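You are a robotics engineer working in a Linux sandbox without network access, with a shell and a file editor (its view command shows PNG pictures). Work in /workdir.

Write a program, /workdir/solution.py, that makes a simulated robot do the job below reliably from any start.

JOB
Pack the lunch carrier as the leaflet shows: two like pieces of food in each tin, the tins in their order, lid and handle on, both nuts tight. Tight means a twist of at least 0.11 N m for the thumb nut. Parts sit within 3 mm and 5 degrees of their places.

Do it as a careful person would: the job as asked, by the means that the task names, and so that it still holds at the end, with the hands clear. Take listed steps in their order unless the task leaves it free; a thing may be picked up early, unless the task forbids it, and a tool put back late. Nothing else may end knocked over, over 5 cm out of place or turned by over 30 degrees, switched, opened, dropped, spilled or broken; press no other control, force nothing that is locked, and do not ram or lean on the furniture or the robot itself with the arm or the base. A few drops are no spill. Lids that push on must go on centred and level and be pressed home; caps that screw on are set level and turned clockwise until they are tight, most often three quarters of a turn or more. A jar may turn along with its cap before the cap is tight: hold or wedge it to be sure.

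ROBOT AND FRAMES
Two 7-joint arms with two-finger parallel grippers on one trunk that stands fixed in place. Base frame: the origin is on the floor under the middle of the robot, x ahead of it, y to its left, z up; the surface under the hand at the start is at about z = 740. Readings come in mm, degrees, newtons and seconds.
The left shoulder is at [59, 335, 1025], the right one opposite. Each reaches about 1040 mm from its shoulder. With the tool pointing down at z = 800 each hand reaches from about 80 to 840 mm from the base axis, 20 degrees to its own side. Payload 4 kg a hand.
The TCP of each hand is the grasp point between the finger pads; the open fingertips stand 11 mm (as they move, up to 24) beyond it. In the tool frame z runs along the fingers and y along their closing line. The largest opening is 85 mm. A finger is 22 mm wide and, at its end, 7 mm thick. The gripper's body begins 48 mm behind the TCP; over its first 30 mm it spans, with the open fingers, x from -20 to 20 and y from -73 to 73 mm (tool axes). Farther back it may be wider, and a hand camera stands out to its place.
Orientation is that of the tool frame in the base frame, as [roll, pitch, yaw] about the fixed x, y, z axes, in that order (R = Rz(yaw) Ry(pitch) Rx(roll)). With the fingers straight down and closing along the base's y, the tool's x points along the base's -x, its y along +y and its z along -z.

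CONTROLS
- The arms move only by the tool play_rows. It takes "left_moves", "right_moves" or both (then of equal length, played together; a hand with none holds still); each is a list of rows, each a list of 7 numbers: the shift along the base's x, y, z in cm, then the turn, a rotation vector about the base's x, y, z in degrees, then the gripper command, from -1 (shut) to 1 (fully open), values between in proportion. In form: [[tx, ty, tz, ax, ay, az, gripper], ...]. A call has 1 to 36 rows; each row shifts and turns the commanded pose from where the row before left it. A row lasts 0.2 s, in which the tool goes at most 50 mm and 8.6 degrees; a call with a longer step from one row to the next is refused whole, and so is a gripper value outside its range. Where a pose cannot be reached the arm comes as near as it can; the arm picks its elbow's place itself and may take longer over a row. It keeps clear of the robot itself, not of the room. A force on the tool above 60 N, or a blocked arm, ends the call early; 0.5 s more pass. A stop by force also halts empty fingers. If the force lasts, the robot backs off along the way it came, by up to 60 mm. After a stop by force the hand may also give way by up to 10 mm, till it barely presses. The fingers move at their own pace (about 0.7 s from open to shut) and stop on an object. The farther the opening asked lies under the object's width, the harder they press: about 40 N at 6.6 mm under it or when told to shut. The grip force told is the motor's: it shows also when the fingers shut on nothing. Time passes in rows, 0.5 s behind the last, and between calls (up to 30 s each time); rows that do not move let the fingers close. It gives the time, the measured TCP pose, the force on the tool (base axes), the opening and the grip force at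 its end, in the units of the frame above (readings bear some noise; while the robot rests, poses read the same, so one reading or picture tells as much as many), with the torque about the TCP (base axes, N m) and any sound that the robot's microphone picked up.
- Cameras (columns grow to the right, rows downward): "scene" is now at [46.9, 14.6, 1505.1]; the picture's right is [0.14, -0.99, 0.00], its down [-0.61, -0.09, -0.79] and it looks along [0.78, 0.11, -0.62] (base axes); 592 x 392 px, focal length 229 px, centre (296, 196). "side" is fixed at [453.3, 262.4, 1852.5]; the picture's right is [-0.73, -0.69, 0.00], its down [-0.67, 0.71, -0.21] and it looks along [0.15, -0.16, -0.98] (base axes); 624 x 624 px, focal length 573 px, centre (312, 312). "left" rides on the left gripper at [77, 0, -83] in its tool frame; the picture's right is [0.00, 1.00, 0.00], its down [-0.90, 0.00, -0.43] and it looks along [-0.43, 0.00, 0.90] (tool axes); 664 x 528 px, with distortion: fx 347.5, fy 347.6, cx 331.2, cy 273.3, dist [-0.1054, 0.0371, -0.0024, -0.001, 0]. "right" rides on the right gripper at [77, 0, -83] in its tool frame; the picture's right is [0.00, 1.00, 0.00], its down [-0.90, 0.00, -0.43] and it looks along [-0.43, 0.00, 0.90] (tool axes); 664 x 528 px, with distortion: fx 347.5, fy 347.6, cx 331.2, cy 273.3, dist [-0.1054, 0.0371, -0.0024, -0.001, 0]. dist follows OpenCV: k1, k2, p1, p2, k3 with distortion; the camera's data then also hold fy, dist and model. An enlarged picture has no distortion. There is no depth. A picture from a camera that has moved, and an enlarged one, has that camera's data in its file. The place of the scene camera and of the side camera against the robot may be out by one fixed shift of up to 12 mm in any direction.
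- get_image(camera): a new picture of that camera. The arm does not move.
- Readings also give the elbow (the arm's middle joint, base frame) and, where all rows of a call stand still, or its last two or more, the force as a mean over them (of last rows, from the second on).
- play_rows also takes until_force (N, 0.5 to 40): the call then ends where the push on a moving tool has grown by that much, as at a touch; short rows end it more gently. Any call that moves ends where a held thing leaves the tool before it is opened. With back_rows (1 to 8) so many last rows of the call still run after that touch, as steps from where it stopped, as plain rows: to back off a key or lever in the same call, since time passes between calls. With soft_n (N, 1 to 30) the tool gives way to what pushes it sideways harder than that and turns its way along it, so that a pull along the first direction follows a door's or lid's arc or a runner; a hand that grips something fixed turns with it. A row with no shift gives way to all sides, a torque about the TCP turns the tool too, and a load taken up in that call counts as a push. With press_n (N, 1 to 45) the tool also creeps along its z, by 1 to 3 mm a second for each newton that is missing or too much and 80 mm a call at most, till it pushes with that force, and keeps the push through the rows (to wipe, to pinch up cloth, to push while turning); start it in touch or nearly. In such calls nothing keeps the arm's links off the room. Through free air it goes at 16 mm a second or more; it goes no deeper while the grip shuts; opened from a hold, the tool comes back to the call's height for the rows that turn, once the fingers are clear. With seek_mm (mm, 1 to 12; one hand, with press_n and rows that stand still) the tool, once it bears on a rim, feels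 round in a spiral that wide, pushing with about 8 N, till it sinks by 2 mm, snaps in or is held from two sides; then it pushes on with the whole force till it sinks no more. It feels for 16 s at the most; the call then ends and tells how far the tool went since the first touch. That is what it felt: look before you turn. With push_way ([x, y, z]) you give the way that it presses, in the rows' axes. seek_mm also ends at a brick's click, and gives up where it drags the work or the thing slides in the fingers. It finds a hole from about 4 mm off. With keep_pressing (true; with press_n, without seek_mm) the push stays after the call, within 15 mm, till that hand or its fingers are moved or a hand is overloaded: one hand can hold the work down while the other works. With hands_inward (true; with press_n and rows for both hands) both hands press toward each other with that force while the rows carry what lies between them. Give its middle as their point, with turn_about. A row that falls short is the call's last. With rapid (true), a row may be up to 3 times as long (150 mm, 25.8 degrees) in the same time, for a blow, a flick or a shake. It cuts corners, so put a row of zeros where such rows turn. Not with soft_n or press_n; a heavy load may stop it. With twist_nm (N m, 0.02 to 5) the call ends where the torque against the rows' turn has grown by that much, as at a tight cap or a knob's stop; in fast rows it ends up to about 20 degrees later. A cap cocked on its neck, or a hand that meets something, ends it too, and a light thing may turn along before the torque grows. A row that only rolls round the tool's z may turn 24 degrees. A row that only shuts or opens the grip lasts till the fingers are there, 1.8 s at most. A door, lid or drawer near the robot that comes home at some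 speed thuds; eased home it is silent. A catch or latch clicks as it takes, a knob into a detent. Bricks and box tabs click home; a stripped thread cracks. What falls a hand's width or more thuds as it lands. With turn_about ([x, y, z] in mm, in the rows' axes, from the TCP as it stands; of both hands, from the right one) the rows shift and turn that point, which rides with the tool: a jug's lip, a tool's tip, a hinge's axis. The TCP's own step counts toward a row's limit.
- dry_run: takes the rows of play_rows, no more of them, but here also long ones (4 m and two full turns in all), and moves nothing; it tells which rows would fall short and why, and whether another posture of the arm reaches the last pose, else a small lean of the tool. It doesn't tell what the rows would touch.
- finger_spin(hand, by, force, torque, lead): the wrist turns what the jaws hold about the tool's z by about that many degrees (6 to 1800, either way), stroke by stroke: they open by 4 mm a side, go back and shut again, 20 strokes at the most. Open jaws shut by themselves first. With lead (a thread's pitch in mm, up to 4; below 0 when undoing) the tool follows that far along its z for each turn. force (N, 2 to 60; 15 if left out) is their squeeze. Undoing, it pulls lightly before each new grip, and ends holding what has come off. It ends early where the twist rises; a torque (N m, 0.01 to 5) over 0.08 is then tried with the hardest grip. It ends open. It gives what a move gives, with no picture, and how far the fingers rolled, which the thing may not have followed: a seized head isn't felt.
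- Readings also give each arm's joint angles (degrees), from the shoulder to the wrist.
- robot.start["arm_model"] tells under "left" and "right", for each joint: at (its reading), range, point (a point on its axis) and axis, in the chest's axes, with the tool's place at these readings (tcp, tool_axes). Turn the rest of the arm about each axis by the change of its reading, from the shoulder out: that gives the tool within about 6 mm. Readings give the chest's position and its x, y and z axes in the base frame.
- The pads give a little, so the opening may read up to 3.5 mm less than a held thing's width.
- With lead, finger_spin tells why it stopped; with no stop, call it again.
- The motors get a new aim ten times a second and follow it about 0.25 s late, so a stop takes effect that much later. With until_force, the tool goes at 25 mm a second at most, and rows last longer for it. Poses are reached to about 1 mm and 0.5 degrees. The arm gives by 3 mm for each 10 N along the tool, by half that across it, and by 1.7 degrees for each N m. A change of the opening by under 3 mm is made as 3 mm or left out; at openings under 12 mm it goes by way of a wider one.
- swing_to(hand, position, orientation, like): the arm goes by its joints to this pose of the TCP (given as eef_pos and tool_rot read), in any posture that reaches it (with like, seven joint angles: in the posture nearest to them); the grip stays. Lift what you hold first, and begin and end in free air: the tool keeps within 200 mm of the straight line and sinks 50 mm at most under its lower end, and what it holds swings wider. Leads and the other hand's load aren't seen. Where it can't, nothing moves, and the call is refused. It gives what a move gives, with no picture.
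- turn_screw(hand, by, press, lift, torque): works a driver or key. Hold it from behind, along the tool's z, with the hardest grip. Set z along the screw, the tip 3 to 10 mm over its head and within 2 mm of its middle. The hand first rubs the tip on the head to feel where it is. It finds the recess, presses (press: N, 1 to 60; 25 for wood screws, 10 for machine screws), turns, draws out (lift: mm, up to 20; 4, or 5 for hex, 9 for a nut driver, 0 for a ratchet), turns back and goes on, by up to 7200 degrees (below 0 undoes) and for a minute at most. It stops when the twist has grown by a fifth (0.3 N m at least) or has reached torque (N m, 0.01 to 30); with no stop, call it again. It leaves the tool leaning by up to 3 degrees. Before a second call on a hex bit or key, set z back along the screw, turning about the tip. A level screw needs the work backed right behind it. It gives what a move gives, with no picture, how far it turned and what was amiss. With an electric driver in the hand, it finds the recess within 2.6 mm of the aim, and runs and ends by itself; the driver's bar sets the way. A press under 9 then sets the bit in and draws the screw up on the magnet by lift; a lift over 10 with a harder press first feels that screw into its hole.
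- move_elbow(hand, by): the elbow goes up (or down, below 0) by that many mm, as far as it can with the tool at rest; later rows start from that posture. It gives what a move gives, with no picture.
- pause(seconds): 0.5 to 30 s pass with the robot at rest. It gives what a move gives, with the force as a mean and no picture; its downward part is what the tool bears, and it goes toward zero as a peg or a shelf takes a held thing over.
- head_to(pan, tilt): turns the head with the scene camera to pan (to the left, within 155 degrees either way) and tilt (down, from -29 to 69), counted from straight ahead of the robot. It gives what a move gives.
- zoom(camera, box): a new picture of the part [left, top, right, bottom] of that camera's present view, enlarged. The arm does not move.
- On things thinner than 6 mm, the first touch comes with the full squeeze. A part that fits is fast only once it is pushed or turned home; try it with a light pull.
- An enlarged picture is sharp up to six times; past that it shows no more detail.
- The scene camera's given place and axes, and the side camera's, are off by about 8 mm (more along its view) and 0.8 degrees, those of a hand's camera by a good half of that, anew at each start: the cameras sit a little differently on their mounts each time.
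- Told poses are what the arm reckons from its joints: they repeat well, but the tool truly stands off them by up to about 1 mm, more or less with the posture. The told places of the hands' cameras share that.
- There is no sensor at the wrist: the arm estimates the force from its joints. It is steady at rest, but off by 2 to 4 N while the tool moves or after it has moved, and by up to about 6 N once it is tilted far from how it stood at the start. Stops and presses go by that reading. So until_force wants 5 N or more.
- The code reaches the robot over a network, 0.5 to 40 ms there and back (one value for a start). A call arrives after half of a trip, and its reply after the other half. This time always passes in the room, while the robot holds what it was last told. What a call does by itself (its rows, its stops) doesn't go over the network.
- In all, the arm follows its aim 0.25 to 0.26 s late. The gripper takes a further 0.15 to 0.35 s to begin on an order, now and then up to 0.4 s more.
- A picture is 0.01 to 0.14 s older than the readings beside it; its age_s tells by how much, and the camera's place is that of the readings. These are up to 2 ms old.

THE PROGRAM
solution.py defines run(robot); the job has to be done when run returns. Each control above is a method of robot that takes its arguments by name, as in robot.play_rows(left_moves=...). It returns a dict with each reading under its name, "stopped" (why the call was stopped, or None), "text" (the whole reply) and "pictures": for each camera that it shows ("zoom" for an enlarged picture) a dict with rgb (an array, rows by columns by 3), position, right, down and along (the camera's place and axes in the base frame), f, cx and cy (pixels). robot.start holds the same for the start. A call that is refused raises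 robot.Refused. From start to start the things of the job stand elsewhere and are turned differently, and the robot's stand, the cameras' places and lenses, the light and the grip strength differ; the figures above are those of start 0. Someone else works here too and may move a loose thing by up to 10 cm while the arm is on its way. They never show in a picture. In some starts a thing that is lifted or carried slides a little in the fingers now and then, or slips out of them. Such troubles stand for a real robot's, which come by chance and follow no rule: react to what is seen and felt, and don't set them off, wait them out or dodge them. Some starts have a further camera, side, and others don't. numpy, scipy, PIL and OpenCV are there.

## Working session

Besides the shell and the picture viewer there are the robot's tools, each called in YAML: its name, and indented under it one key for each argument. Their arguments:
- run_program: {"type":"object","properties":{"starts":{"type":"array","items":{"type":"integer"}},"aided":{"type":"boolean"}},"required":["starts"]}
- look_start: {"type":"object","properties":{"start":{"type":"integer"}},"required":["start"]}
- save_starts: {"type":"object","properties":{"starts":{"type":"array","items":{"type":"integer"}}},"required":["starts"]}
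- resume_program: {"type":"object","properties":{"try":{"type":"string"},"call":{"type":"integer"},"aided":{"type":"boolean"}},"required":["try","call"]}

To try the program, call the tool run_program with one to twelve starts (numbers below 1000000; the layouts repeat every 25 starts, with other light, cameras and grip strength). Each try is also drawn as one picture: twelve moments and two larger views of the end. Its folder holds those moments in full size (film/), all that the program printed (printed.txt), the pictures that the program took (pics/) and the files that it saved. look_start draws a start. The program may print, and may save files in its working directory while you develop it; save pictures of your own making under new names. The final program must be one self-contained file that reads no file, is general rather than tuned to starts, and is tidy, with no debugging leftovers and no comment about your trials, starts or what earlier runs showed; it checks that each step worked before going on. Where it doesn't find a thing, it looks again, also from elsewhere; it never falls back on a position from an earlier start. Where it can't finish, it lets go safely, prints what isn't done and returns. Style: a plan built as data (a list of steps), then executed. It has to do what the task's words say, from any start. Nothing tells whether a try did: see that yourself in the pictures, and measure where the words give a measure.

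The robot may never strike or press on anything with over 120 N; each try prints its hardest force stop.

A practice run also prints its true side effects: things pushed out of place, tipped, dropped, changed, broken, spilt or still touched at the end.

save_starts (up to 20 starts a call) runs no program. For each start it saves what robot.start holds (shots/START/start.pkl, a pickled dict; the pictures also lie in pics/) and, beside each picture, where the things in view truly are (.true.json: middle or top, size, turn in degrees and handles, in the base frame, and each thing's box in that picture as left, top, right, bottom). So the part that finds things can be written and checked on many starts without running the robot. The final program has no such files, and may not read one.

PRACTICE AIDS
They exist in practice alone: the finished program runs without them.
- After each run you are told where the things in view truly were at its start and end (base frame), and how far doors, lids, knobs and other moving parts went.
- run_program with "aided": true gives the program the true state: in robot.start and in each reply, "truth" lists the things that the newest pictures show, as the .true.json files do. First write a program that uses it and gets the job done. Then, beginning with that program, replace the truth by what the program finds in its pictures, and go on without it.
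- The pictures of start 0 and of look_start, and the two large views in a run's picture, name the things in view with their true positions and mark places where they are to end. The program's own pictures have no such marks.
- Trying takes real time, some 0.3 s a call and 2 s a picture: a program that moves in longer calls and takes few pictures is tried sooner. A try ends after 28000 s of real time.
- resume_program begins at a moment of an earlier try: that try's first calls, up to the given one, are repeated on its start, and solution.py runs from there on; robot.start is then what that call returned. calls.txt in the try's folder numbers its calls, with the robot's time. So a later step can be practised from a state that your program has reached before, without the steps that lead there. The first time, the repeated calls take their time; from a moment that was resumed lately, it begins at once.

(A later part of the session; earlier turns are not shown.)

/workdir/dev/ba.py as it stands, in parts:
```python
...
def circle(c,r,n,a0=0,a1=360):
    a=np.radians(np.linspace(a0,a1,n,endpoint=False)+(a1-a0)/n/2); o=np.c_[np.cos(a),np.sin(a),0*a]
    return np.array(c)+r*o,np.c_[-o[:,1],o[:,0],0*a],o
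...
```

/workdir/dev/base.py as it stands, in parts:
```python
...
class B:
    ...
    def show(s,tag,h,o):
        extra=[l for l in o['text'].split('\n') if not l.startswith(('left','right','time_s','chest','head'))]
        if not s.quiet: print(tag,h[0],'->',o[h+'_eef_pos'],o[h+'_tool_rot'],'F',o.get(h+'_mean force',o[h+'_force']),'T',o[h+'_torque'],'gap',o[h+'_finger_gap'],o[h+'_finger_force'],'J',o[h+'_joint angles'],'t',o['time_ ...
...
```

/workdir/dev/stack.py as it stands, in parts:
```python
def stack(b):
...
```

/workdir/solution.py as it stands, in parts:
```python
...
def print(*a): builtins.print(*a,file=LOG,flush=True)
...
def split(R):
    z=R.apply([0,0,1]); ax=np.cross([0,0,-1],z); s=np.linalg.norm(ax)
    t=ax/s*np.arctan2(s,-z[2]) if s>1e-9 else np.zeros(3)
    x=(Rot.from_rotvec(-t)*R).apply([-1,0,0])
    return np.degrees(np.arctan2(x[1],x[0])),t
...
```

```bash
mkdir -p /workdir/src; cd /workdir/src; cat > p0_head.py <<'E'
"""Packs the three-tier lunch carrier as its leaflet shows.

The hand cameras are calibrated against the robot's own fingers and every part is found by
fitting a model of its edges to their pictures. The job is a list of steps (`PLAN`); each step
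looks before it acts, checks its result and is tried again if that is not right.
Lengths are in mm, angles in degrees and forces in N. A pose is a 4 x 4 matrix.
"""
from dataclasses import dataclass, field
from typing import Callable

import cv2
import numpy as np
from numpy.linalg import inv, norm
from scipy.optimize import linear_sum_assignment
from scipy.spatial import Delaunay
from scipy.spatial.transform import Rotation


class Trouble(Exception):
    """A step did not go as it should."""


E
cat > p1_poses.py <<'E'
# ---------------------------------------------------------------------------------- poses

def pose(position=(0, 0, 0), turn=(0, 0, 0)):
    """The pose, or array of poses, with this position and rotation vector."""
    position, turn = np.broadcast_arrays(np.asarray(position, float), np.asarray(turn, float))
    rotations = Rotation.from_rotvec(np.radians(turn).reshape(-1, 3)).as_matrix()
    result = np.zeros(position.shape[:-1] + (4, 4))
    result[..., :3, :3] = rotations.reshape(position.shape[:-1] + (3, 3))
    result[..., :3, 3] = position
    result[..., 3, 3] = 1
    return result


def spin(angles):
    """Turns about z."""
    return pose(turn=np.multiply.outer(angles, [0, 0, 1]))


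def grid(x=0, y=0, z=0, roll=0, pitch=0, yaw=0):
    """One pose for each combination of these shifts and turns."""
    steps = np.stack(np.meshgrid(x, y, z, roll, pitch, yaw), -1).reshape(-1, 6)
    return pose(steps[:, :3], steps[:, 3:])


def place_of(frame):
    return frame[..., :3, 3]


def turn_of(frame):
    return Rotation.from_matrix(frame[..., :3, :3]).as_rotvec(degrees=True)


def bearing(vector):
    return np.degrees(np.arctan2(vector[..., 1], vector[..., 0]))


def yaw_of(frame):
    return bearing(frame[..., :3, 0])


def tilt_of(frame):
    return np.degrees(np.arccos(np.minimum(np.abs(frame[..., 2, 2]), 1)))


def wrap(angle, period=360):
    return (angle + period / 2) % period - period / 2


def apart(one, other):
    """The distance between two poses in the ground plan."""
    return norm((place_of(one) - place_of(other))[..., :2], axis=-1)


def carried(frame, points):
    """Points given in a frame, or in each of many frames, as seen from outside it."""
    return points @ frame[..., :3, :3].swapaxes(-1, -2) + frame[..., None, :3, 3]


def raised(frame, height):
    return pose((0, 0, height)) @ frame


def turned(frame, turn, about=None):
    """The pose after a turn in base axes about a point, by default its own origin."""
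    about = place_of(frame) if about is None else about
    return pose(about, turn) @ pose(-about) @ frame


def levelled(frame, height=None):
    """The pose set upright, and at this height if one is given."""
    x, y, z = place_of(frame)
    return pose((x, y, z if height is None else height), (0, 0, yaw_of(frame)))


def pointing(position, yaw, tilt=0):
    """A tool pose: fingers down, then tilted about their closing line toward the camera."""
    return pose(position) @ spin(yaw) @ pose(turn=(0, 180 + tilt, 0))


E
cat > p2_shapes.py <<'E'
# ---------------------------------------------------------------------------------- shapes
# A shape lists the edges that show from `eye`, in the part's own frame (origin under its
# middle, x through the rods). A row is: point, tangent, outward normal and shade, which is
# 1 where it is brighter outward, -1 where it is darker and 0 where it may be either.

TABLE = 740
ROD_X, ROD_TOP = 75, 146.5
FRAME_TOP = 7
TIN_RADIUS, TIN_HEIGHT, TIN_FLOOR, EAR_UNDERSIDE = 60.1, 40, 4, 28
LID_SPIGOT, LID_FACE = 6, 10
HANDLE_FOOT, BAR_HEIGHT = 4, 52
NUT_RADIUS, NUT_HEIGHT = 12.3, 16
PLATTER_FLOOR, PLATTER_RIM = 4, 12
SIDES = (1, -1)


def arc(centre, radius, count, shade=0, middle=0, sweep=360):
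    angles = np.radians(middle + sweep * ((np.arange(count) + 0.5) / count - 0.5))
    outward = np.c_[np.cos(angles), np.sin(angles), np.zeros(count)]
    return np.c_[centre + radius * outward, np.cross((0, 0, 1), outward), outward,
                 np.full(count, shade)]


def segment(start, end, outward, count, shade=0):
    along = np.subtract(end, start)
    points = start + np.outer((np.arange(count) + 0.5) / count, along)
    return np.c_[points, np.tile([*along / norm(along), *outward, shade], (count, 1))]


def flanks(eye, start, end, radii, count, shade=0):
    """The two sides of a round bar."""
    axis = np.subtract(end, start) / norm(np.subtract(end, start))
    across = np.cross(axis, eye - start)
    across /= norm(across)
    return np.vstack([segment(start + side * radii[0] * across, end + side * radii[1] * across,
                              side * across, count, shade) for side in SIDES])


def contour(eye, profile, count):
    """The outline of a convex turned body with this (radius, height) profile."""
    radii, heights = np.transpose(profile)
    sight = eye - (0, 0, heights.mean())
    across = np.cross(sight, (0.01, 0.02, 1))
    up = np.cross(across, sight)
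    ring = arc((0, 0, 0), 1, count)
    outward = np.outer(ring[:, 0], across / norm(across)) + np.outer(ring[:, 1], up / norm(up))
    flat = norm(outward[:, :2], axis=1, keepdims=True)
    widest = np.argmax(flat * radii + outward[:, 2:] * heights, axis=1)
    points = np.c_[outward[:, :2] / flat * radii[widest, None], heights[widest]]
    return np.c_[points, np.cross(sight / norm(sight), outward), outward, np.zeros(count)]


def near_side(edges, eye):
    return edges[np.sum(edges[:, 6:9] * (eye - edges[:, :3]), axis=1) > 0]


def far_side(edges, eye):
    return edges[np.sum(edges[:, 6:9] * (eye - edges[:, :3]), axis=1) <= 0]


def unhidden(edges, eye, solids):
    """The edges that no upright cylinder (x, y, radius, bottom, top) hides from above."""
    for x, y, radius, bottom, top in solids:
        points, sight = edges[:, :3], eye - edges[:, :3]
        nearest = np.sum(((x, y) - points[:, :2]) * sight[:, :2], axis=1)
        nearest /= np.sum(sight[:, :2] ** 2, axis=1) + 1e-9
        low, high = ((level - points[:, 2]) / sight[:, 2] for level in (bottom, top))
        share = np.clip(nearest, np.maximum(low, 0), high)[:, None]
        miss = norm(points[:, :2] + share * sight[:, :2] - (x, y), axis=1)
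        edges = edges[(miss > radius + 1) | (high <= 0)]
    return edges


def lifted(shape, eye, height):
    edges = shape(eye - (0, 0, height))
    edges[:, 2] += height
    return edges


def pad_shape(is_open):
    """The grey strips and inner faces of the finger pads, in the tool frame."""
    face, tip = (42.45, 10.4) if is_open else (-1.5, 23.5)
    inner, outer, root, half = face + 2.2, face + 7.3, tip - 36.3, 10.4
    edges = []
    for side in SIDES:
        near, far = side * (inner + 0.8), side * (outer - 0.8)
        edges += [
            segment((half, side * inner, root + 1), (half, side * inner, tip - 6),
                    (0, -side, 0), 20, -1),
            segment((half, side * outer, root + 1), (half, side * outer, tip - 14),
                    (0, side, 0), 16, -1),
            segment((half, near, root), (half, far, root), (0, 0, -1), 8, -1),
            segment((half, near, tip - 1.95), (half, far, tip - 1.95), (0, 0, 1), 8)]
        if is_open:
            edges += [
                segment((-half, side * face, root + 2), (-half, side * face, tip - 6),
                        (-1, 0, 0), 20, 1),
                segment((-6, side * face, tip), (6, side * face, tip), (0, 0, 1), 10, 1)]
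    return np.vstack(edges)


def tin_shape(eye):
    top, under_rim = (0, 0, TIN_HEIGHT), (0, 0, TIN_HEIGHT - 2)
    ears = [arc((side * ROD_X, 0, 32), *ring) for side in SIDES
            for ring in ((9.55, 18, 0, 90 - 90 * side, 220), (4.1, 12))]
    return np.vstack([
        far_side(arc(top, TIN_RADIUS, 80, 1), eye),
        near_side(arc(top, 57.1, 80, -1), eye), far_side(arc(under_rim, 57.1, 80, -1), eye),
        *[segment((-48, 1.5 * side, 33), (48, 1.5 * side, 33), (0, side, 0), 16, -1)
          for side in SIDES],
        unhidden(np.vstack(ears), eye, [(0, 0, TIN_RADIUS, 0, TIN_HEIGHT)])])


def rod_shape(eye, side, bottom):
    """A rod from this height up."""
    x = side * ROD_X
    count = int(np.clip((ROD_TOP - bottom) / 3, 8, 20))
    return np.vstack([flanks(eye, (x, 0, bottom), (x, 0, ROD_TOP - 1.5), (2.9, 2.9), count),
                      far_side(arc((x, 0, ROD_TOP), 2.1, 10), eye)])


def frame_shape(eye):
    disc = arc((0, 0, FRAME_TOP - 0.7), 62.5, 90)
    edges = [disc[np.abs(disc[:, 1]) > 12]]
    for side in SIDES:
        edges += [segment((84 * side, -8, 5), (84 * side, 8, 5), (side, 0, 0), 6),
                  rod_shape(eye, side, 25)]
        edges += [segment((65 * side, 10.6 * edge, 5), (82 * side, 10.6 * edge, 5),
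                          (0, edge, 0), 6) for edge in SIDES]
    return np.vstack(edges)


def lid_shape(eye):
    rim = unhidden(arc((0, 0, LID_FACE), 60, 90), eye, [(0, 0, 11, LID_FACE, 29)])
    return np.vstack([rim, far_side(arc((0, 0, 27.7), 11.1, 24, 1), eye)])


HANDLE_GRIP = [(x, 0, 11, 42 if abs(x) < 30 else HANDLE_FOOT, 62) for x in range(-30, 31, 10)]


def handle_shape(eye):
    feet, upper = [], []
    for side in SIDES:
        ring = (side * ROD_X, 0, HANDLE_FOOT)
        feet += [arc(ring, 12.55, 24, 0, 90 - 90 * side, 210), arc(ring, 4.05, 12)]
        upper += [flanks(eye, (0, 0, BAR_HEIGHT), (24 * side, 0, BAR_HEIGHT), (9.35, 7.95), 6)]
        for edge in SIDES:
            feet.append(segment((40 * side, 14.85 * edge, HANDLE_FOOT),
                                (65 * side, 14.85 * edge, HANDLE_FOOT), (0, edge, 0), 10))
            x = side * (35.35 + 1.2 * edge)
            upper.append(segment((x, -10, 61.8), (x, 10, 61.8), (side * edge, 0, 0), 7))
            if side * eye[0] > 50:
                upper.append(segment((36.5 * side, 10.7 * edge, 12),
                                     (36.5 * side, 10.7 * edge, 58), (0, edge, 0), 8))
    return np.vstack([unhidden(np.vstack(feet), eye, HANDLE_GRIP), *upper])


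def nut_shape(eye):
    top = (0, 0, NUT_HEIGHT)
    return np.vstack([arc(top, NUT_RADIUS, 48), arc(top, 3.25, 16, 1)])


def food_shape(profile):
    return lambda eye: contour(eye, profile, 60)


E
cat > p3_vision.py <<'E'
# ---------------------------------------------------------------------------------- vision

# Colour axes in which the table's grain is faint and any change of hue is strong.
COLOUR_AXES = np.array([[0.47, 0.32, 0.19], [-0.70, 0.10, 1.32], [-0.62, 1.26, -0.62]], np.float32)


def sample(image, pixels):
    pixels = pixels.astype(np.float32)
    return cv2.remap(image, pixels[..., 0], pixels[..., 1], cv2.INTER_LINEAR,
                     borderMode=cv2.BORDER_REPLICATE)


def edge_field(image, blur):
    """For each pixel a vector at twice the angle of its edge, of length 1 at a clear edge."""
    smooth = cv2.GaussianBlur(image, (0, 0), blur)
    dx, dy = (cv2.Sobel(smooth, cv2.CV_32F, *order, scale=blur / 8) for order in ((1, 0), (0, 1)))
    xx, yy, xy = (np.einsum("ijk,ijk->ij", a, b) for a, b in ((dx, dx), (dy, dy), (dx, dy)))
    return np.dstack([xx - yy, 2 * xy]) / (xx + yy + 16)[..., None]


def doubled(normals):
    x, y = normals[..., 0], normals[..., 1]
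    return np.stack([x * x - y * y, 2 * x * y], -1)


class View:
    """A picture, the poses of its camera and tool, and which of its pixels are not covered."""

    def __init__(self, picture, camera, tool):
        self.picture, self.camera, self.tool = picture, camera, tool
        self.rgb = picture["rgb"]
        self.image = cv2.GaussianBlur(cv2.transform(np.float32(self.rgb), COLOUR_AXES), (0, 0), 0.8)
        self.clear = np.zeros(self.rgb.shape[:2], np.uint8)
        self.clear[4:-4, 4:-4] = 1
        self.fields = {}

    def project(self, points):
        local = (points - place_of(self.camera)) @ self.camera[:3, :3]
        depth = np.maximum(local[..., 2], 1)
        x, y = (np.clip(local[..., axis] / depth, -1.6, 1.6) for axis in (0, 1))
        k1, k2, p1, p2, k3 = self.picture["dist"]
        rr = x * x + y * y
        gain = 1 + rr * (k1 + rr * (k2 + rr * k3))
        u = x * gain + 2 * p1 * x * y + p2 * (rr + 2 * x * x)
        v = y * gain + p1 * (rr + 2 * y * y) + 2 * p2 * x * y
        return np.stack([self.picture["cx"] - 0.5 + self.picture["f"] * u,
                         self.picture["cy"] - 0.5 + self.picture["fy"] * v], -1)

    def shows(self, pixels):
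        index = np.clip(np.rint(pixels).astype(int), 0, np.array(self.clear.shape[::-1]) - 1)
        return self.clear[index[..., 1], index[..., 0]] > 0

    def cover(self, hulls):
        """Leaves out what lies behind these convex bodies, each given by its corners."""
        for corners in hulls:
            outline = cv2.convexHull(np.int32(np.rint(self.project(corners))))
            cv2.fillConvexPoly(self.clear, outline, 0)
            cv2.polylines(self.clear, [outline], True, 0, 5)
        return self

    def eye(self, frame):
        return place_of(inv(frame) @ self.camera)

    def scale(self, frame):
        """Pixels for each mm near this frame."""
        return self.picture["f"] / max(norm(self.eye(frame)) * 0.9, 60)

    def colours(self, points):
        pixels = self.project(points)
        return sample(self.rgb, pixels[None])[0][self.shows(pixels)].astype(float)

    def trace(self, frames, edges):
        """Where the edges fall in the picture, and their normals there."""
        pixels = self.project(carried(frames, edges[:, :3]))
        along = self.project(carried(frames, edges[:, :3] + 0.1 * edges[:, 3:6])) - pixels
        return pixels, along[..., ::-1] * (1, -1) / (norm(along, axis=-1, keepdims=True) + 1e-9)

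    def support(self, frames, edges, slack):
        """For each frame: the evidence for the edges within `slack` mm, and how many show."""
        blur = float(np.clip(round(0.7 * slack * self.scale(frames[0])), 1, 5))
        if blur not in self.fields:
            self.fields[blur] = edge_field(self.image, blur)
        pixels, normals = self.trace(frames, edges)
        shown = self.shows(pixels)
        evidence = np.sum(sample(self.fields[blur], pixels) * doubled(normals), axis=-1)
        return np.sum(evidence * shown, axis=-1), np.sum(shown, axis=-1)

    def match(self, frame, edges, reach):
        """How far each edge must move to meet one in the picture, and how the pose moves it."""
        pixels, normals = self.trace(frame, edges)
        outward = self.project(carried(frame, edges[:, :3] + 0.1 * edges[:, 6:9])) - pixels
        normals *= np.where(np.sum(outward * normals, axis=1) < 0, -1, 1)[:, None]
        steps = np.arange(-reach - 1, reach + 1.01, 0.5)
        line = pixels[:, None] + steps[:, None] * normals[:, None]
        sideways = (normals[:, ::-1] * (1, -1))[:, None]
        profile = sum(sample(self.image, line + k * sideways) for k in (-1, 0, 1)) / 3
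        slope, steps = profile[:, 2:] - profile[:, :-2], steps[2:-2]
        strength = norm(slope, axis=2)
        before, here, after = strength[:, :-2], strength[:, 1:-1], strength[:, 2:]
        peak = (here >= before) & (here >= after) & (slope[:, 1:-1, 0] * edges[:, 9:] >= 0)
        merit = peak * np.minimum(here, 20 if reach < 6 else 60) * np.exp(-(steps / reach) ** 2)
        best = np.arange(len(edges)), np.argmax(merit, axis=1)
        bend = np.minimum(before[best] - 2 * here[best] + after[best], -1e-6)
        offsets = steps[best[1]] + 0.25 * (before[best] - after[best]) / bend
        nudges = pose(0.01 * np.eye(6)[:, :3], 0.01 * np.eye(6)[:, 3:])
        moved = self.project(carried(frame @ nudges, edges[:, :3])) - pixels
        found = self.shows(pixels) & (merit[best] > 0) & (here[best] > 2.5)
        return offsets[found], np.sum(moved * normals, axis=-1).T[found] / 0.01


def agreement(shape, views, frames, slack=0.5):
    """For each pose, the share of the shape's edges that the pictures bear out."""
    evidence = shown = 0
    for view in views:
        more, count = view.support(frames, shape(view.eye(frames[len(frames) // 2])), slack)
        evidence, shown = evidence + more, shown + count
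    return evidence / np.maximum(shown, max(20, 0.7 * np.max(shown)))


def best_of(shape, views, frames, slack):
    return frames[np.argmax(agreement(shape, views, frames, slack))]


def fit(shape, views, guess, spread, reaches=(3, 2, 1.2, 0.8, 0.8)):
    """The pose near `guess` that lays the shape on the pictures' edges, and its agreement.

    `spread` is how far the guess may be out, along and about its own three axes.
    """
    frame, stiffness = guess, np.diag(1 / np.square(spread))
    for reach in reaches:
        pixels = [max(2, reach * view.scale(frame)) for view in views]
        matches = [view.match(frame, shape(view.eye(frame)), span)
                   for view, span in zip(views, pixels)]
        offsets, slopes = (np.concatenate(part) for part in zip(*matches))
        drift = inv(guess) @ frame
        drift = np.r_[place_of(drift), turn_of(drift)]
        step = np.zeros(6)
        for tolerance in max(pixels) / np.array([1, 2, 3, 4, 4]):
            weights = 0.25 / (1 + ((offsets - slopes @ step) / tolerance) ** 2)
            step = np.linalg.solve(slopes.T * weights @ slopes + stiffness,
                                   slopes.T * weights @ offsets - stiffness @ drift)
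        frame = frame @ pose(step[:3], step[3:])
    return frame, agreement(shape, views, frame[None])[0]


def ground_plan(region, height, cell):
    """Points on a level grid over the region (x from, x to, y from, y to)."""
    x, y = np.meshgrid(np.arange(*region[:2], cell), np.arange(*region[2:], cell))
    return np.dstack([x, y, np.full(x.shape, height)])


def find_rings(views, region, height, radius, count, cell=1.5):
    """The middles of the most likely level circles of this radius at this height."""
    points = ground_plan(np.add(region, np.multiply(radius, (-1, 1, -1, 1))), height, cell)
    evidence = seen = 0
    for view in views:
        pixels = view.project(points)
        shown = view.shows(pixels)
        evidence = evidence + edge_field(sample(view.image, pixels), 0.8) * shown[..., None]
        seen = seen + shown
    evidence = np.float32(evidence / np.maximum(seen, 1)[..., None])
    half = int(radius / cell) + 3
    spokes = np.dstack(np.meshgrid(*[cell * np.arange(-half, half + 1)] * 2))
    distance = norm(spokes, axis=2, keepdims=True) + 1e-9
    template = np.exp(-((distance - radius) / cell) ** 2) * doubled(spokes / distance)
    votes = sum(cv2.filter2D(evidence[..., k], -1, np.float32(template[..., k]),
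                             borderType=cv2.BORDER_CONSTANT) for k in (0, 1))
    peaks = (votes >= cv2.dilate(votes, np.ones((15, 15), np.uint8))) & (votes > 0)
    return points[peaks][np.argsort(-votes[peaks])[:count]]


def colour_at(views, frame, points):
    """The middling colour of these points of a part; black if none of them shows."""
    colours = np.vstack([view.colours(carried(frame, points)) for view in views])
    return np.median(colours, axis=0) + 1 if len(colours) else np.ones(3)


E
cat > p4_arm.py <<'E'
# ---------------------------------------------------------------------------------- arms

SHOULDERS = {"left": np.array([60, 330, 1025]), "right": np.array([60, -330, 1025])}
WRIST_TO_TCP, ARM_REACH = 309.5, 720
TWIST_RANGE = (35, 325)
EASY_POSTURE = [0, 25, 0, 85, 0, 70, 0]
FULL_OPENING = 85
NOMINAL_MOUNT = pose((77, 0, -82)) @ pose(turn=(0, -25.5, 0)) @ spin(90)


def gripper_boxes(gap):
    """The hand as boxes (low corner, high corner) in the tool frame; the fingers come first."""
    face, tip = gap / 2, 24.3 - 13.3 * (gap / FULL_OPENING) ** 2.3
    finger = np.array([[(-11, face, tip - 38), (11, face + 7.5, tip)],
                       [(-8, face + 7, tip - 32), (8, face + 14, tip - 7)],
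                       [(-13, face, tip - 60), (13, face + 21, tip - 32)],
                       [(-19.5, face + 8, -55), (19.5, face + 32.5, tip - 42)]])
    body = [[(-20, -max(face + 31, 58), -80), (20, max(face + 31, 58), -48)],
            [(-42, -42, -330), (42, 42, -78)],
            [(55, -22, -110), (100, 22, -66)],
            [(-62, -45, -170), (80, 45, -98)]]
    return np.vstack([finger, np.sort(finger * (1, -1, 1), axis=1), body])


def box_corners(box):
    return np.stack(np.meshgrid(*box.T), -1).reshape(-1, 3)


def clearance(tools, gap, obstacles):
    """For each tool pose, the least distance from the hand to the balls (x, y, z, radius)."""
    points = carried(inv(tools), obstacles[:, :3])
    least = np.full(len(tools), np.inf)
    for low, high in gripper_boxes(gap):
        outside = np.maximum(np.maximum(low - points, points - high), 0)
        least = np.minimum(least, np.min(norm(outside, axis=-1) - obstacles[:, 3], axis=-1))
    return least


def lean_and_yaw(tool):
    """A tool's orientation as a yaw about the vertical, followed by a lean away from it."""
    axis = np.cross((0, 0, -1), tool[..., :3, 2])
    lean = axis / (norm(axis, axis=-1, keepdims=True) + 1e-12) * tilt_of(tool)[..., None]
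    return lean, bearing(-(pose(turn=-lean) @ tool)[..., :3, 0])


class Link:
    """The robot and its newest readings."""

    def __init__(self, robot):
        self.robot, self.readings = robot, robot.start

    def call(self, control, **arguments):
        try:
            reply = getattr(self.robot, control)(**arguments)
        except self.robot.Refused as refusal:
            raise Trouble(f"{control} was refused: {refusal}") from refusal
        if "left_eef_pos" in reply:
            self.readings = reply
        return reply


class Arm:
    """One arm with its gripper and camera."""

    def __init__(self, link, side):
        self.link, self.side = link, side
        self.shoulder = SHOULDERS[side]
        self.mount = NOMINAL_MOUNT
        self.opening = FULL_OPENING

    def reading(self, name):
        return self.link.readings[f"{self.side}_{name}"]

    @property
    def tool(self):
        turn = Rotation.from_euler("xyz", self.reading("tool_rot"), degrees=True)
        return pose(self.reading("eef_pos"), turn.as_rotvec(degrees=True))

    @property
    def gap(self):
        return self.reading("finger_gap")

    def to_wrist(self, tools):
        return place_of(tools) - WRIST_TO_TCP * tools[..., :3, 2] - self.shoulder

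    def overreach(self, tools):
        return norm(self.to_wrist(tools), axis=-1) - ARM_REACH

    def twist(self, tools):
        """The hand's yaw against the arm's own direction; the last joint bounds it."""
        return (lean_and_yaw(tools)[1] - bearing(self.to_wrist(tools))) % 360

    def within_reach(self, tool):
        """The pose, drawn in toward the shoulder at the same height if it lies too far out."""
        x, y, z = self.to_wrist(tool)
        share = min(1, np.sqrt(ARM_REACH ** 2 - z * z) / np.hypot(x, y))
        return pose(((share - 1) * x, (share - 1) * y, 0)) @ tool

    def play(self, rows, **options):
        """Plays rows of (shift, turn) and tells why they were cut short, if they were."""
        grip = 2 * self.opening / FULL_OPENING - 1
        rows = [[*(float(mm) / 10 for mm in row[:3]), *map(float, row[3:]), grip] for row in rows]
        for first in range(0, len(rows), 36):
            reply = self.link.call("play_rows", **{f"{self.side}_moves": rows[first:first + 36]},
                                   **options)
            if reply["stopped"]:
                return reply["stopped"]
        return None

    def rows_to(self, target, step, turn):
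        """Rows along a straight line, turning the way round that the last joint allows."""
        start = self.tool
        (lean, yaw), (end_lean, end_yaw) = lean_and_yaw(start), lean_and_yaw(target)
        swing = wrap(end_yaw - yaw)
        if abs(swing) > 25:
            joint = self.reading("joint angles")[6]
            twist = 180 - joint if self.side == "left" else 180 + joint
            needed = self.twist(target) - twist
            swing += 360 * round((needed - swing) / 360)
        shift = place_of(target) - place_of(start)
        count = int(max(norm(shift) / step, np.hypot(swing, norm(end_lean - lean)) / turn)) + 1
        share = np.linspace(0, 1, count + 1)
        path = pose(turn=lean + np.outer(share, end_lean - lean)) @ spin(yaw + swing * share)
        return np.c_[np.tile(shift / count, (count, 1)), turn_of(path[1:] @ inv(path[:-1]))]

    def move(self, target, step=45, turn=7.5):
        """Goes straight to a pose through free air."""
        stopped = self.play([*self.rows_to(target, step, turn), np.zeros(6)])
        if stopped:
            raise Trouble(f"the {self.side} arm stopped: {stopped}")

    def feel(self, target, force, step=4):
        """Goes slowly toward a pose and tells whether it met something on the way."""
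        return bool(self.play(self.rows_to(target, step, 2), until_force=force))

    def set_jaws(self, opening):
        self.opening = opening
        self.play(np.zeros((2, 6)))

    def swing(self, target):
        """Goes to a pose by the joints, into the arm's easiest posture."""
        angles = Rotation.from_matrix(target[:3, :3]).as_euler("xyz", degrees=True)
        self.link.call("swing_to", hand=self.side, position=place_of(target).tolist(),
                       orientation=angles.tolist(), like=EASY_POSTURE)

    def snap(self):
        """A picture with its tool pose; the picture's axes tell that more finely."""
        picture = self.link.call("get_image", camera=self.side)["pictures"][self.side]
        axes = np.transpose([picture["right"], picture["down"], picture["along"]])
        turn = Rotation.from_matrix(axes @ NOMINAL_MOUNT[:3, :3].T).as_rotvec(degrees=True)
        return picture, pose(self.reading("eef_pos"), turn), self.gap

    def view(self, snapshot=None):
        picture, tool, gap = snapshot or self.snap()
        fingers = [carried(tool, box_corners(box)) for box in gripper_boxes(gap)[:-3]]
        return View(picture, tool @ self.mount, tool).cover(fingers)

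    def calibrate(self, snapshots):
        """Finds how the camera sits on the hand from pictures of the open and shut fingers."""
        views = [View(picture, NOMINAL_MOUNT, None) for picture, _, _ in snapshots]
        pads = [pad_shape(gap > FULL_OPENING / 2) for _, _, gap in snapshots]
        shifts = grid(*[np.arange(-9, 9.1, 1.5)] * 3)
        evidence = sum(view.support(shifts, edges, 1.2)[0] for view, edges in zip(views, pads))
        frame = shifts[np.argmax(evidence)]
        frame, quality = fit_each(list(zip(views, pads)), frame)
        if quality < 0.4:
            raise Trouble(f"the {self.side} camera does not show its fingers clearly")
        self.mount = inv(frame) @ NOMINAL_MOUNT


E
```

```text
(no output)
```

```bash
cd /workdir; ls runs/019_start0/pics | head -8; ls runs/019_start0/pics | wc -l; head -c 600 runs/019_start0/calls.txt; echo; cat runs/019_start0/pics/$(ls runs/019_start0/pics | grep json | head -1); df -h /workdir | tail -1; du -sh runs
cd src; python3 - <<'E'
s=open('p4_arm.py').read()
a=s.index('        views = [View(picture, NOMINAL_MOUNT, None)'); b=s.index('        if quality < 0.4')
s=s[:a]+'''        middle = [box_corners(np.array([(-25, -22, -45), (25, 22, 40)]))]
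        outside = [middle[0] + (0, 46 * side, 0) for side in SIDES]
        views = [View(picture, NOMINAL_MOUNT, None).cover(middle if gap > 40 else outside)
                 for picture, _, gap in snapshots]
        frame = best_of(pads_shape, views, grid(*[np.arange(-9, 9.1, 1.5)] * 3), 1.2)
        frame, quality = fit(pads_shape, views, frame, (9, 9, 9, 1, 1, 1), (1.5, 1, 0.7, 0.5, 0.5))
'''+s[b:]
open('p4_arm.py','w').write(s)
s=open('p2_shapes.py').read()
s=s.replace('''def pad_shape(is_open):
    """The grey strips and inner faces of the finger pads, in the tool frame."""
    face, tip = (42.45, 10.4) if is_open else (-1.5, 23.5)
    inner, outer, root, half = face + 2.2, face + 7.3, tip - 36.3, 10.4
    edges = []
    for side in SIDES:
''','''def pads_shape(_eye):
    """The grey strips of the open and the shut pads and the open ones' faces, in the tool frame."""
    edges = []
    for side, (face, tip) in product(SIDES, ((42.45, 10.4), (-1.5, 23.5))):
        inner, outer, root, half = face + 2.2, face + 7.3, tip - 36.3, 10.4
''').replace("        if is_open:\n","        if face > 0:\n")
open('p2_shapes.py','w').write(s)
s=open('p0_head.py').read().replace("from typing","from itertools import product\nfrom typing"); open('p0_head.py','w').write(s)
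E
```

```text
149_zoom.json
149_zoom.png
156_left.json
156_left.png
165_left.json
165_left.png
173_left.json
173_left.png
102
1 8.7 s swing_to
2 16.8 s swing_to
3 16.8 s get_image
4 19.3 s play_rows
5 21.2 s play_rows
6 22.4 s play_rows
7 23.5 s play_rows
8 25.2 s play_rows
9 25.9 s play_rows
10 27.5 s play_rows
11 30.0 s play_rows
12 30.0 s get_image
13 30.0 s get_image
14 30.8 s play_rows
15 31.9 s play_rows
16 33.6 s play_rows
17 39.0 s play_rows
18 39.0 s get_image
19 43.1 s play_rows
20 44.9 s play_rows
21 46.4 s play_rows
22 49.3 s play_rows
23 49.3 s get_image
24 54.8 s play_rows
25 56.1 s play_rows
26 57.3 s play_rows
27 58.4 s play_rows
28 59.9 s play_rows
29 60.6 s play_rows
30 62.6 s play_rows
31 70.3 s pl
{"position": [47.0, 14.5, 1505.1], "right": [0.1403, -0.9901, 0.0], "down": [-0.611, -0.0866, -0.7869], "along": [0.7791, 0.1104, -0.6171], "f": 1353.2, "cx": 524.5, "cy": 37.9, "age_s": 0.09}/dev/vda        252G  2.7G   79G   4% /
865M	runs
```

```bash
cd /workdir/src; cat > dev_rec.py <<'E'


# ---- development harness
import pickle as _pickle, builtins as _b, time as _time, traceback as _tb
np.set_printoptions(precision=1, suppress=True, linewidth=220)
_LOG = open('log.txt', 'w')
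def _log(*a): _b.print(*a, file=_LOG, flush=True)
class _Rec:
    def __init__(s, robot):
        s.r = robot; s.start = robot.start; s.Refused = robot.Refused; s.n = 0; s.f = open('replies.pkl', 'wb'); s.truth = {}; s.t = 0; s.keep('start', {}, robot.start)
    def keep(s, name, k, o):
        d = dict(o); d['pictures'] = {c: {a: b for a, b in p.items() if a != 'rgb'} for c, p in (o.get('pictures') or {}).items()}
        _pickle.dump((s.n, name, k, d), s.f); s.f.flush(); s.t = o.get('time_s', s.t)
        new = {}
        for t in o.get('truth') or []: new.setdefault(t['name'], []).append(t)
        s.truth = new if o.get('pictures') else s.truth
    def __getattr__(s, name):
        def f(**k):
            s.n += 1
            try: o = getattr(s.r, name)(**k)
            except s.Refused as e: _log(f'  #{s.n} {name} REFUSED {e}'); raise
            s.keep(name, k, o)
            if name != 'get_image' and 'left_eef_pos' in o:
                h = k.get('hand') or ('left' if 'left_moves' in k else 'right')
                extra = [l for l in o['text'].split('\n') if not l.startswith(('left', 'right', 'time_s', 'chest', 'head'))]
                opt = {a: b for a, b in k.items() if not a.endswith('moves') and name == 'play_rows'}
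                _log(f"  #{s.n} {h[0]} {o['time_s']} n{len(k.get(h + '_moves', []))}", *[np.array(o[h + '_' + a]) for a in ('eef_pos', 'tool_rot', 'force')], 'Tz', o[h + '_torque'][2], 'g', o[h + '_finger_gap'], o[h + '_finger_force'], 'j7', o[h + '_joint angles'][6], opt or '', extra or '')
            return o
        return f
E
cat > dev_survey.py <<'E'
def run(robot):
    link = Link(_Rec(robot)); arms = {s: Arm(link, s) for s in ('left', 'right')}
    arms['left'].swing(pointing((480, 450, 1050), 180)); arms['right'].swing(pointing((480, -420, 1050), 180))
    for side, ys in (('right', (-290, -60)), ('left', (570, 350, 130))):
        arm = arms[side]; snaps = []
        for i, y in enumerate(ys):
            arm.move(pointing((560, y, 1060), 180, 35)); snaps.append(arm.snap())
            arm.set_jaws(85 - arm.opening); snaps.append(arm.snap())
        arm.calibrate(snaps); _log(side, place_of(arm.mount), turn_of(inv(NOMINAL_MOUNT) @ arm.mount))
        arm.move(pointing((480, 450 if side == 'left' else -420, 1050), 180))
E
cat p0_head.py p1_poses.py p2_shapes.py p3_vision.py p4_arm.py dev_rec.py dev_survey.py > ../solution.py
cat > ../dev/off.py <<'E'
"""offline access to recorded runs"""
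import sys, os, glob, pickle, json, time
src=''.join(open(f).read() for f in sorted(glob.glob('/workdir/src/p[0-9]_*.py')))
exec(compile(src,'sol','exec'))
np.set_printoptions(precision=2,suppress=True,linewidth=220)
class Run:
    def __init__(s,d):
        s.d=d if d.startswith('/') else '/workdir/runs/'+d; s.rep={}; s.read={}
        f=open(s.d+'/replies.pkl','rb'); last=None
        while True:
            try: n,name,k,o=pickle.load(f)
            except Exception: break
            if 'left_eef_pos' in o: last=o
            s.rep[n]=(name,k,o); s.read[n]=last
        s.link=type('L',(),{})(); s.arms={h:Arm(s.link,h) for h in('left','right')}
        s.start=int(s.d.split('start')[-1])
    def pics(s,h=None): return [n for n,(name,k,o) in s.rep.items() if name=='get_image' and k['camera'] in ((h,) if h else ('left','right'))]
    def reply(s,n):
        name,k,o=s.rep[n]; o=dict(o); o['pictures']={c:dict(p,rgb=cv2.imread(f'{s.d}/pics/{n:03d}_{c}.png')[...,::-1].copy()) for c,p in o['pictures'].items()} if n else {}
        return o
    def arm(s,n): return s.arms[s.rep[n][1]['camera']]
    def snap(s,n):
        s.link.readings=s.read[n]; s.link.call=lambda *a,**k: s.reply(n); return s.arm(n).snap()
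    def view(s,n): return s.arm(n).view(s.snap(n))
    def calibrate(s,count={'left':6,'right':4}):
        for h in count: s.arms[h].calibrate([s.snap(n) for n in s.pics(h)[:count[h]]])
    def layout(s):
        out={}
        for f in glob.glob(f'/workdir/shots/{s.start%25}/pics/*.true.json'):
            for t in json.load(open(f))['things']: out[t['name'],tuple(t['centre'])]=t
        return list(out.values())
def draw(view,items,zoom=1,crop=None):
    im=view.rgb[...,::-1].copy(); im[view.clear==0]=im[view.clear==0]*0.7+(50,0,0)
    im=cv2.resize(im,None,fx=zoom,fy=zoom,interpolation=cv2.INTER_CUBIC)
    for shape,T,*c in items:
        e=shape(view.eye(T)); uv=view.project(carried(T,e[:,:3]))
        for a in uv[view.shows(uv)]: cv2.circle(im,tuple(np.round(((a+.5)*zoom-.5)*8).astype(int)),8,c[0] if c else (0,255,0),-1,cv2.LINE_AA,3)
    if crop is not None:
        u,v=((view.project(np.array(crop[0],float))+.5)*zoom).astype(int); w=crop[1]; im=cv2.copyMakeBorder(im,w,w,w,w,cv2.BORDER_CONSTANT)[v:v+2*w,u:u+2*w]
    return im
def tile(ims,cols,out='/workdir/dev/m1.png'):
    ims=list(ims)
    while len(ims)%cols: ims.append(np.zeros_like(ims[0]))
    cv2.imwrite(out,np.vstack([np.hstack(ims[i:i+cols]) for i in range(0,len(ims),cols)]))
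def show(T): return f'{place_of(T)} yaw {yaw_of(T):.1f} tilt {tilt_of(T):.1f}'
E
cd ../dev; export OMP_NUM_THREADS=1; cat > t1.py <<'E'
from off import *
for st in(0,4,6):
  for h in('left','right'):
    L=type('L',(),{})(); a=Arm(L,h); sn=[]
    for g in(85,0):
        o=pickle.load(open(f'../runs/007_start{st}/fing_{h}_{g}.pkl','rb')); L.readings=o['reading']; L.call=lambda *a,**k:o; sn.append(a.snap())
    t=time.time(); a.calibrate(sn); print(st,h,place_of(a.mount)-[77,0,-82],-turn_of(inv(NOMINAL_MOUNT)@a.mount),round(time.time()-t,2))
E
python3 t1.py
```

```text
0 left [-4.31 -2.88  0.34] [-0.25 -0.38  0.64] 0.36
0 right [ 2.1   1.58 -4.64] [ 0.22  0.24 -0.18] 0.29
4 left [-1.44 -1.44  4.14] [-0.34  0.08  0.23] 0.29
4 right [-2.3   0.49  2.46] [ 0.17 -0.11  0.16] 0.29
6 left [-6.21  6.02  0.45] [-0.31  0.27 -0.64] 0.36
6 right [-1.59 -2.38 -6.2 ] [ 0.31 -0.07  0.13] 0.27
```

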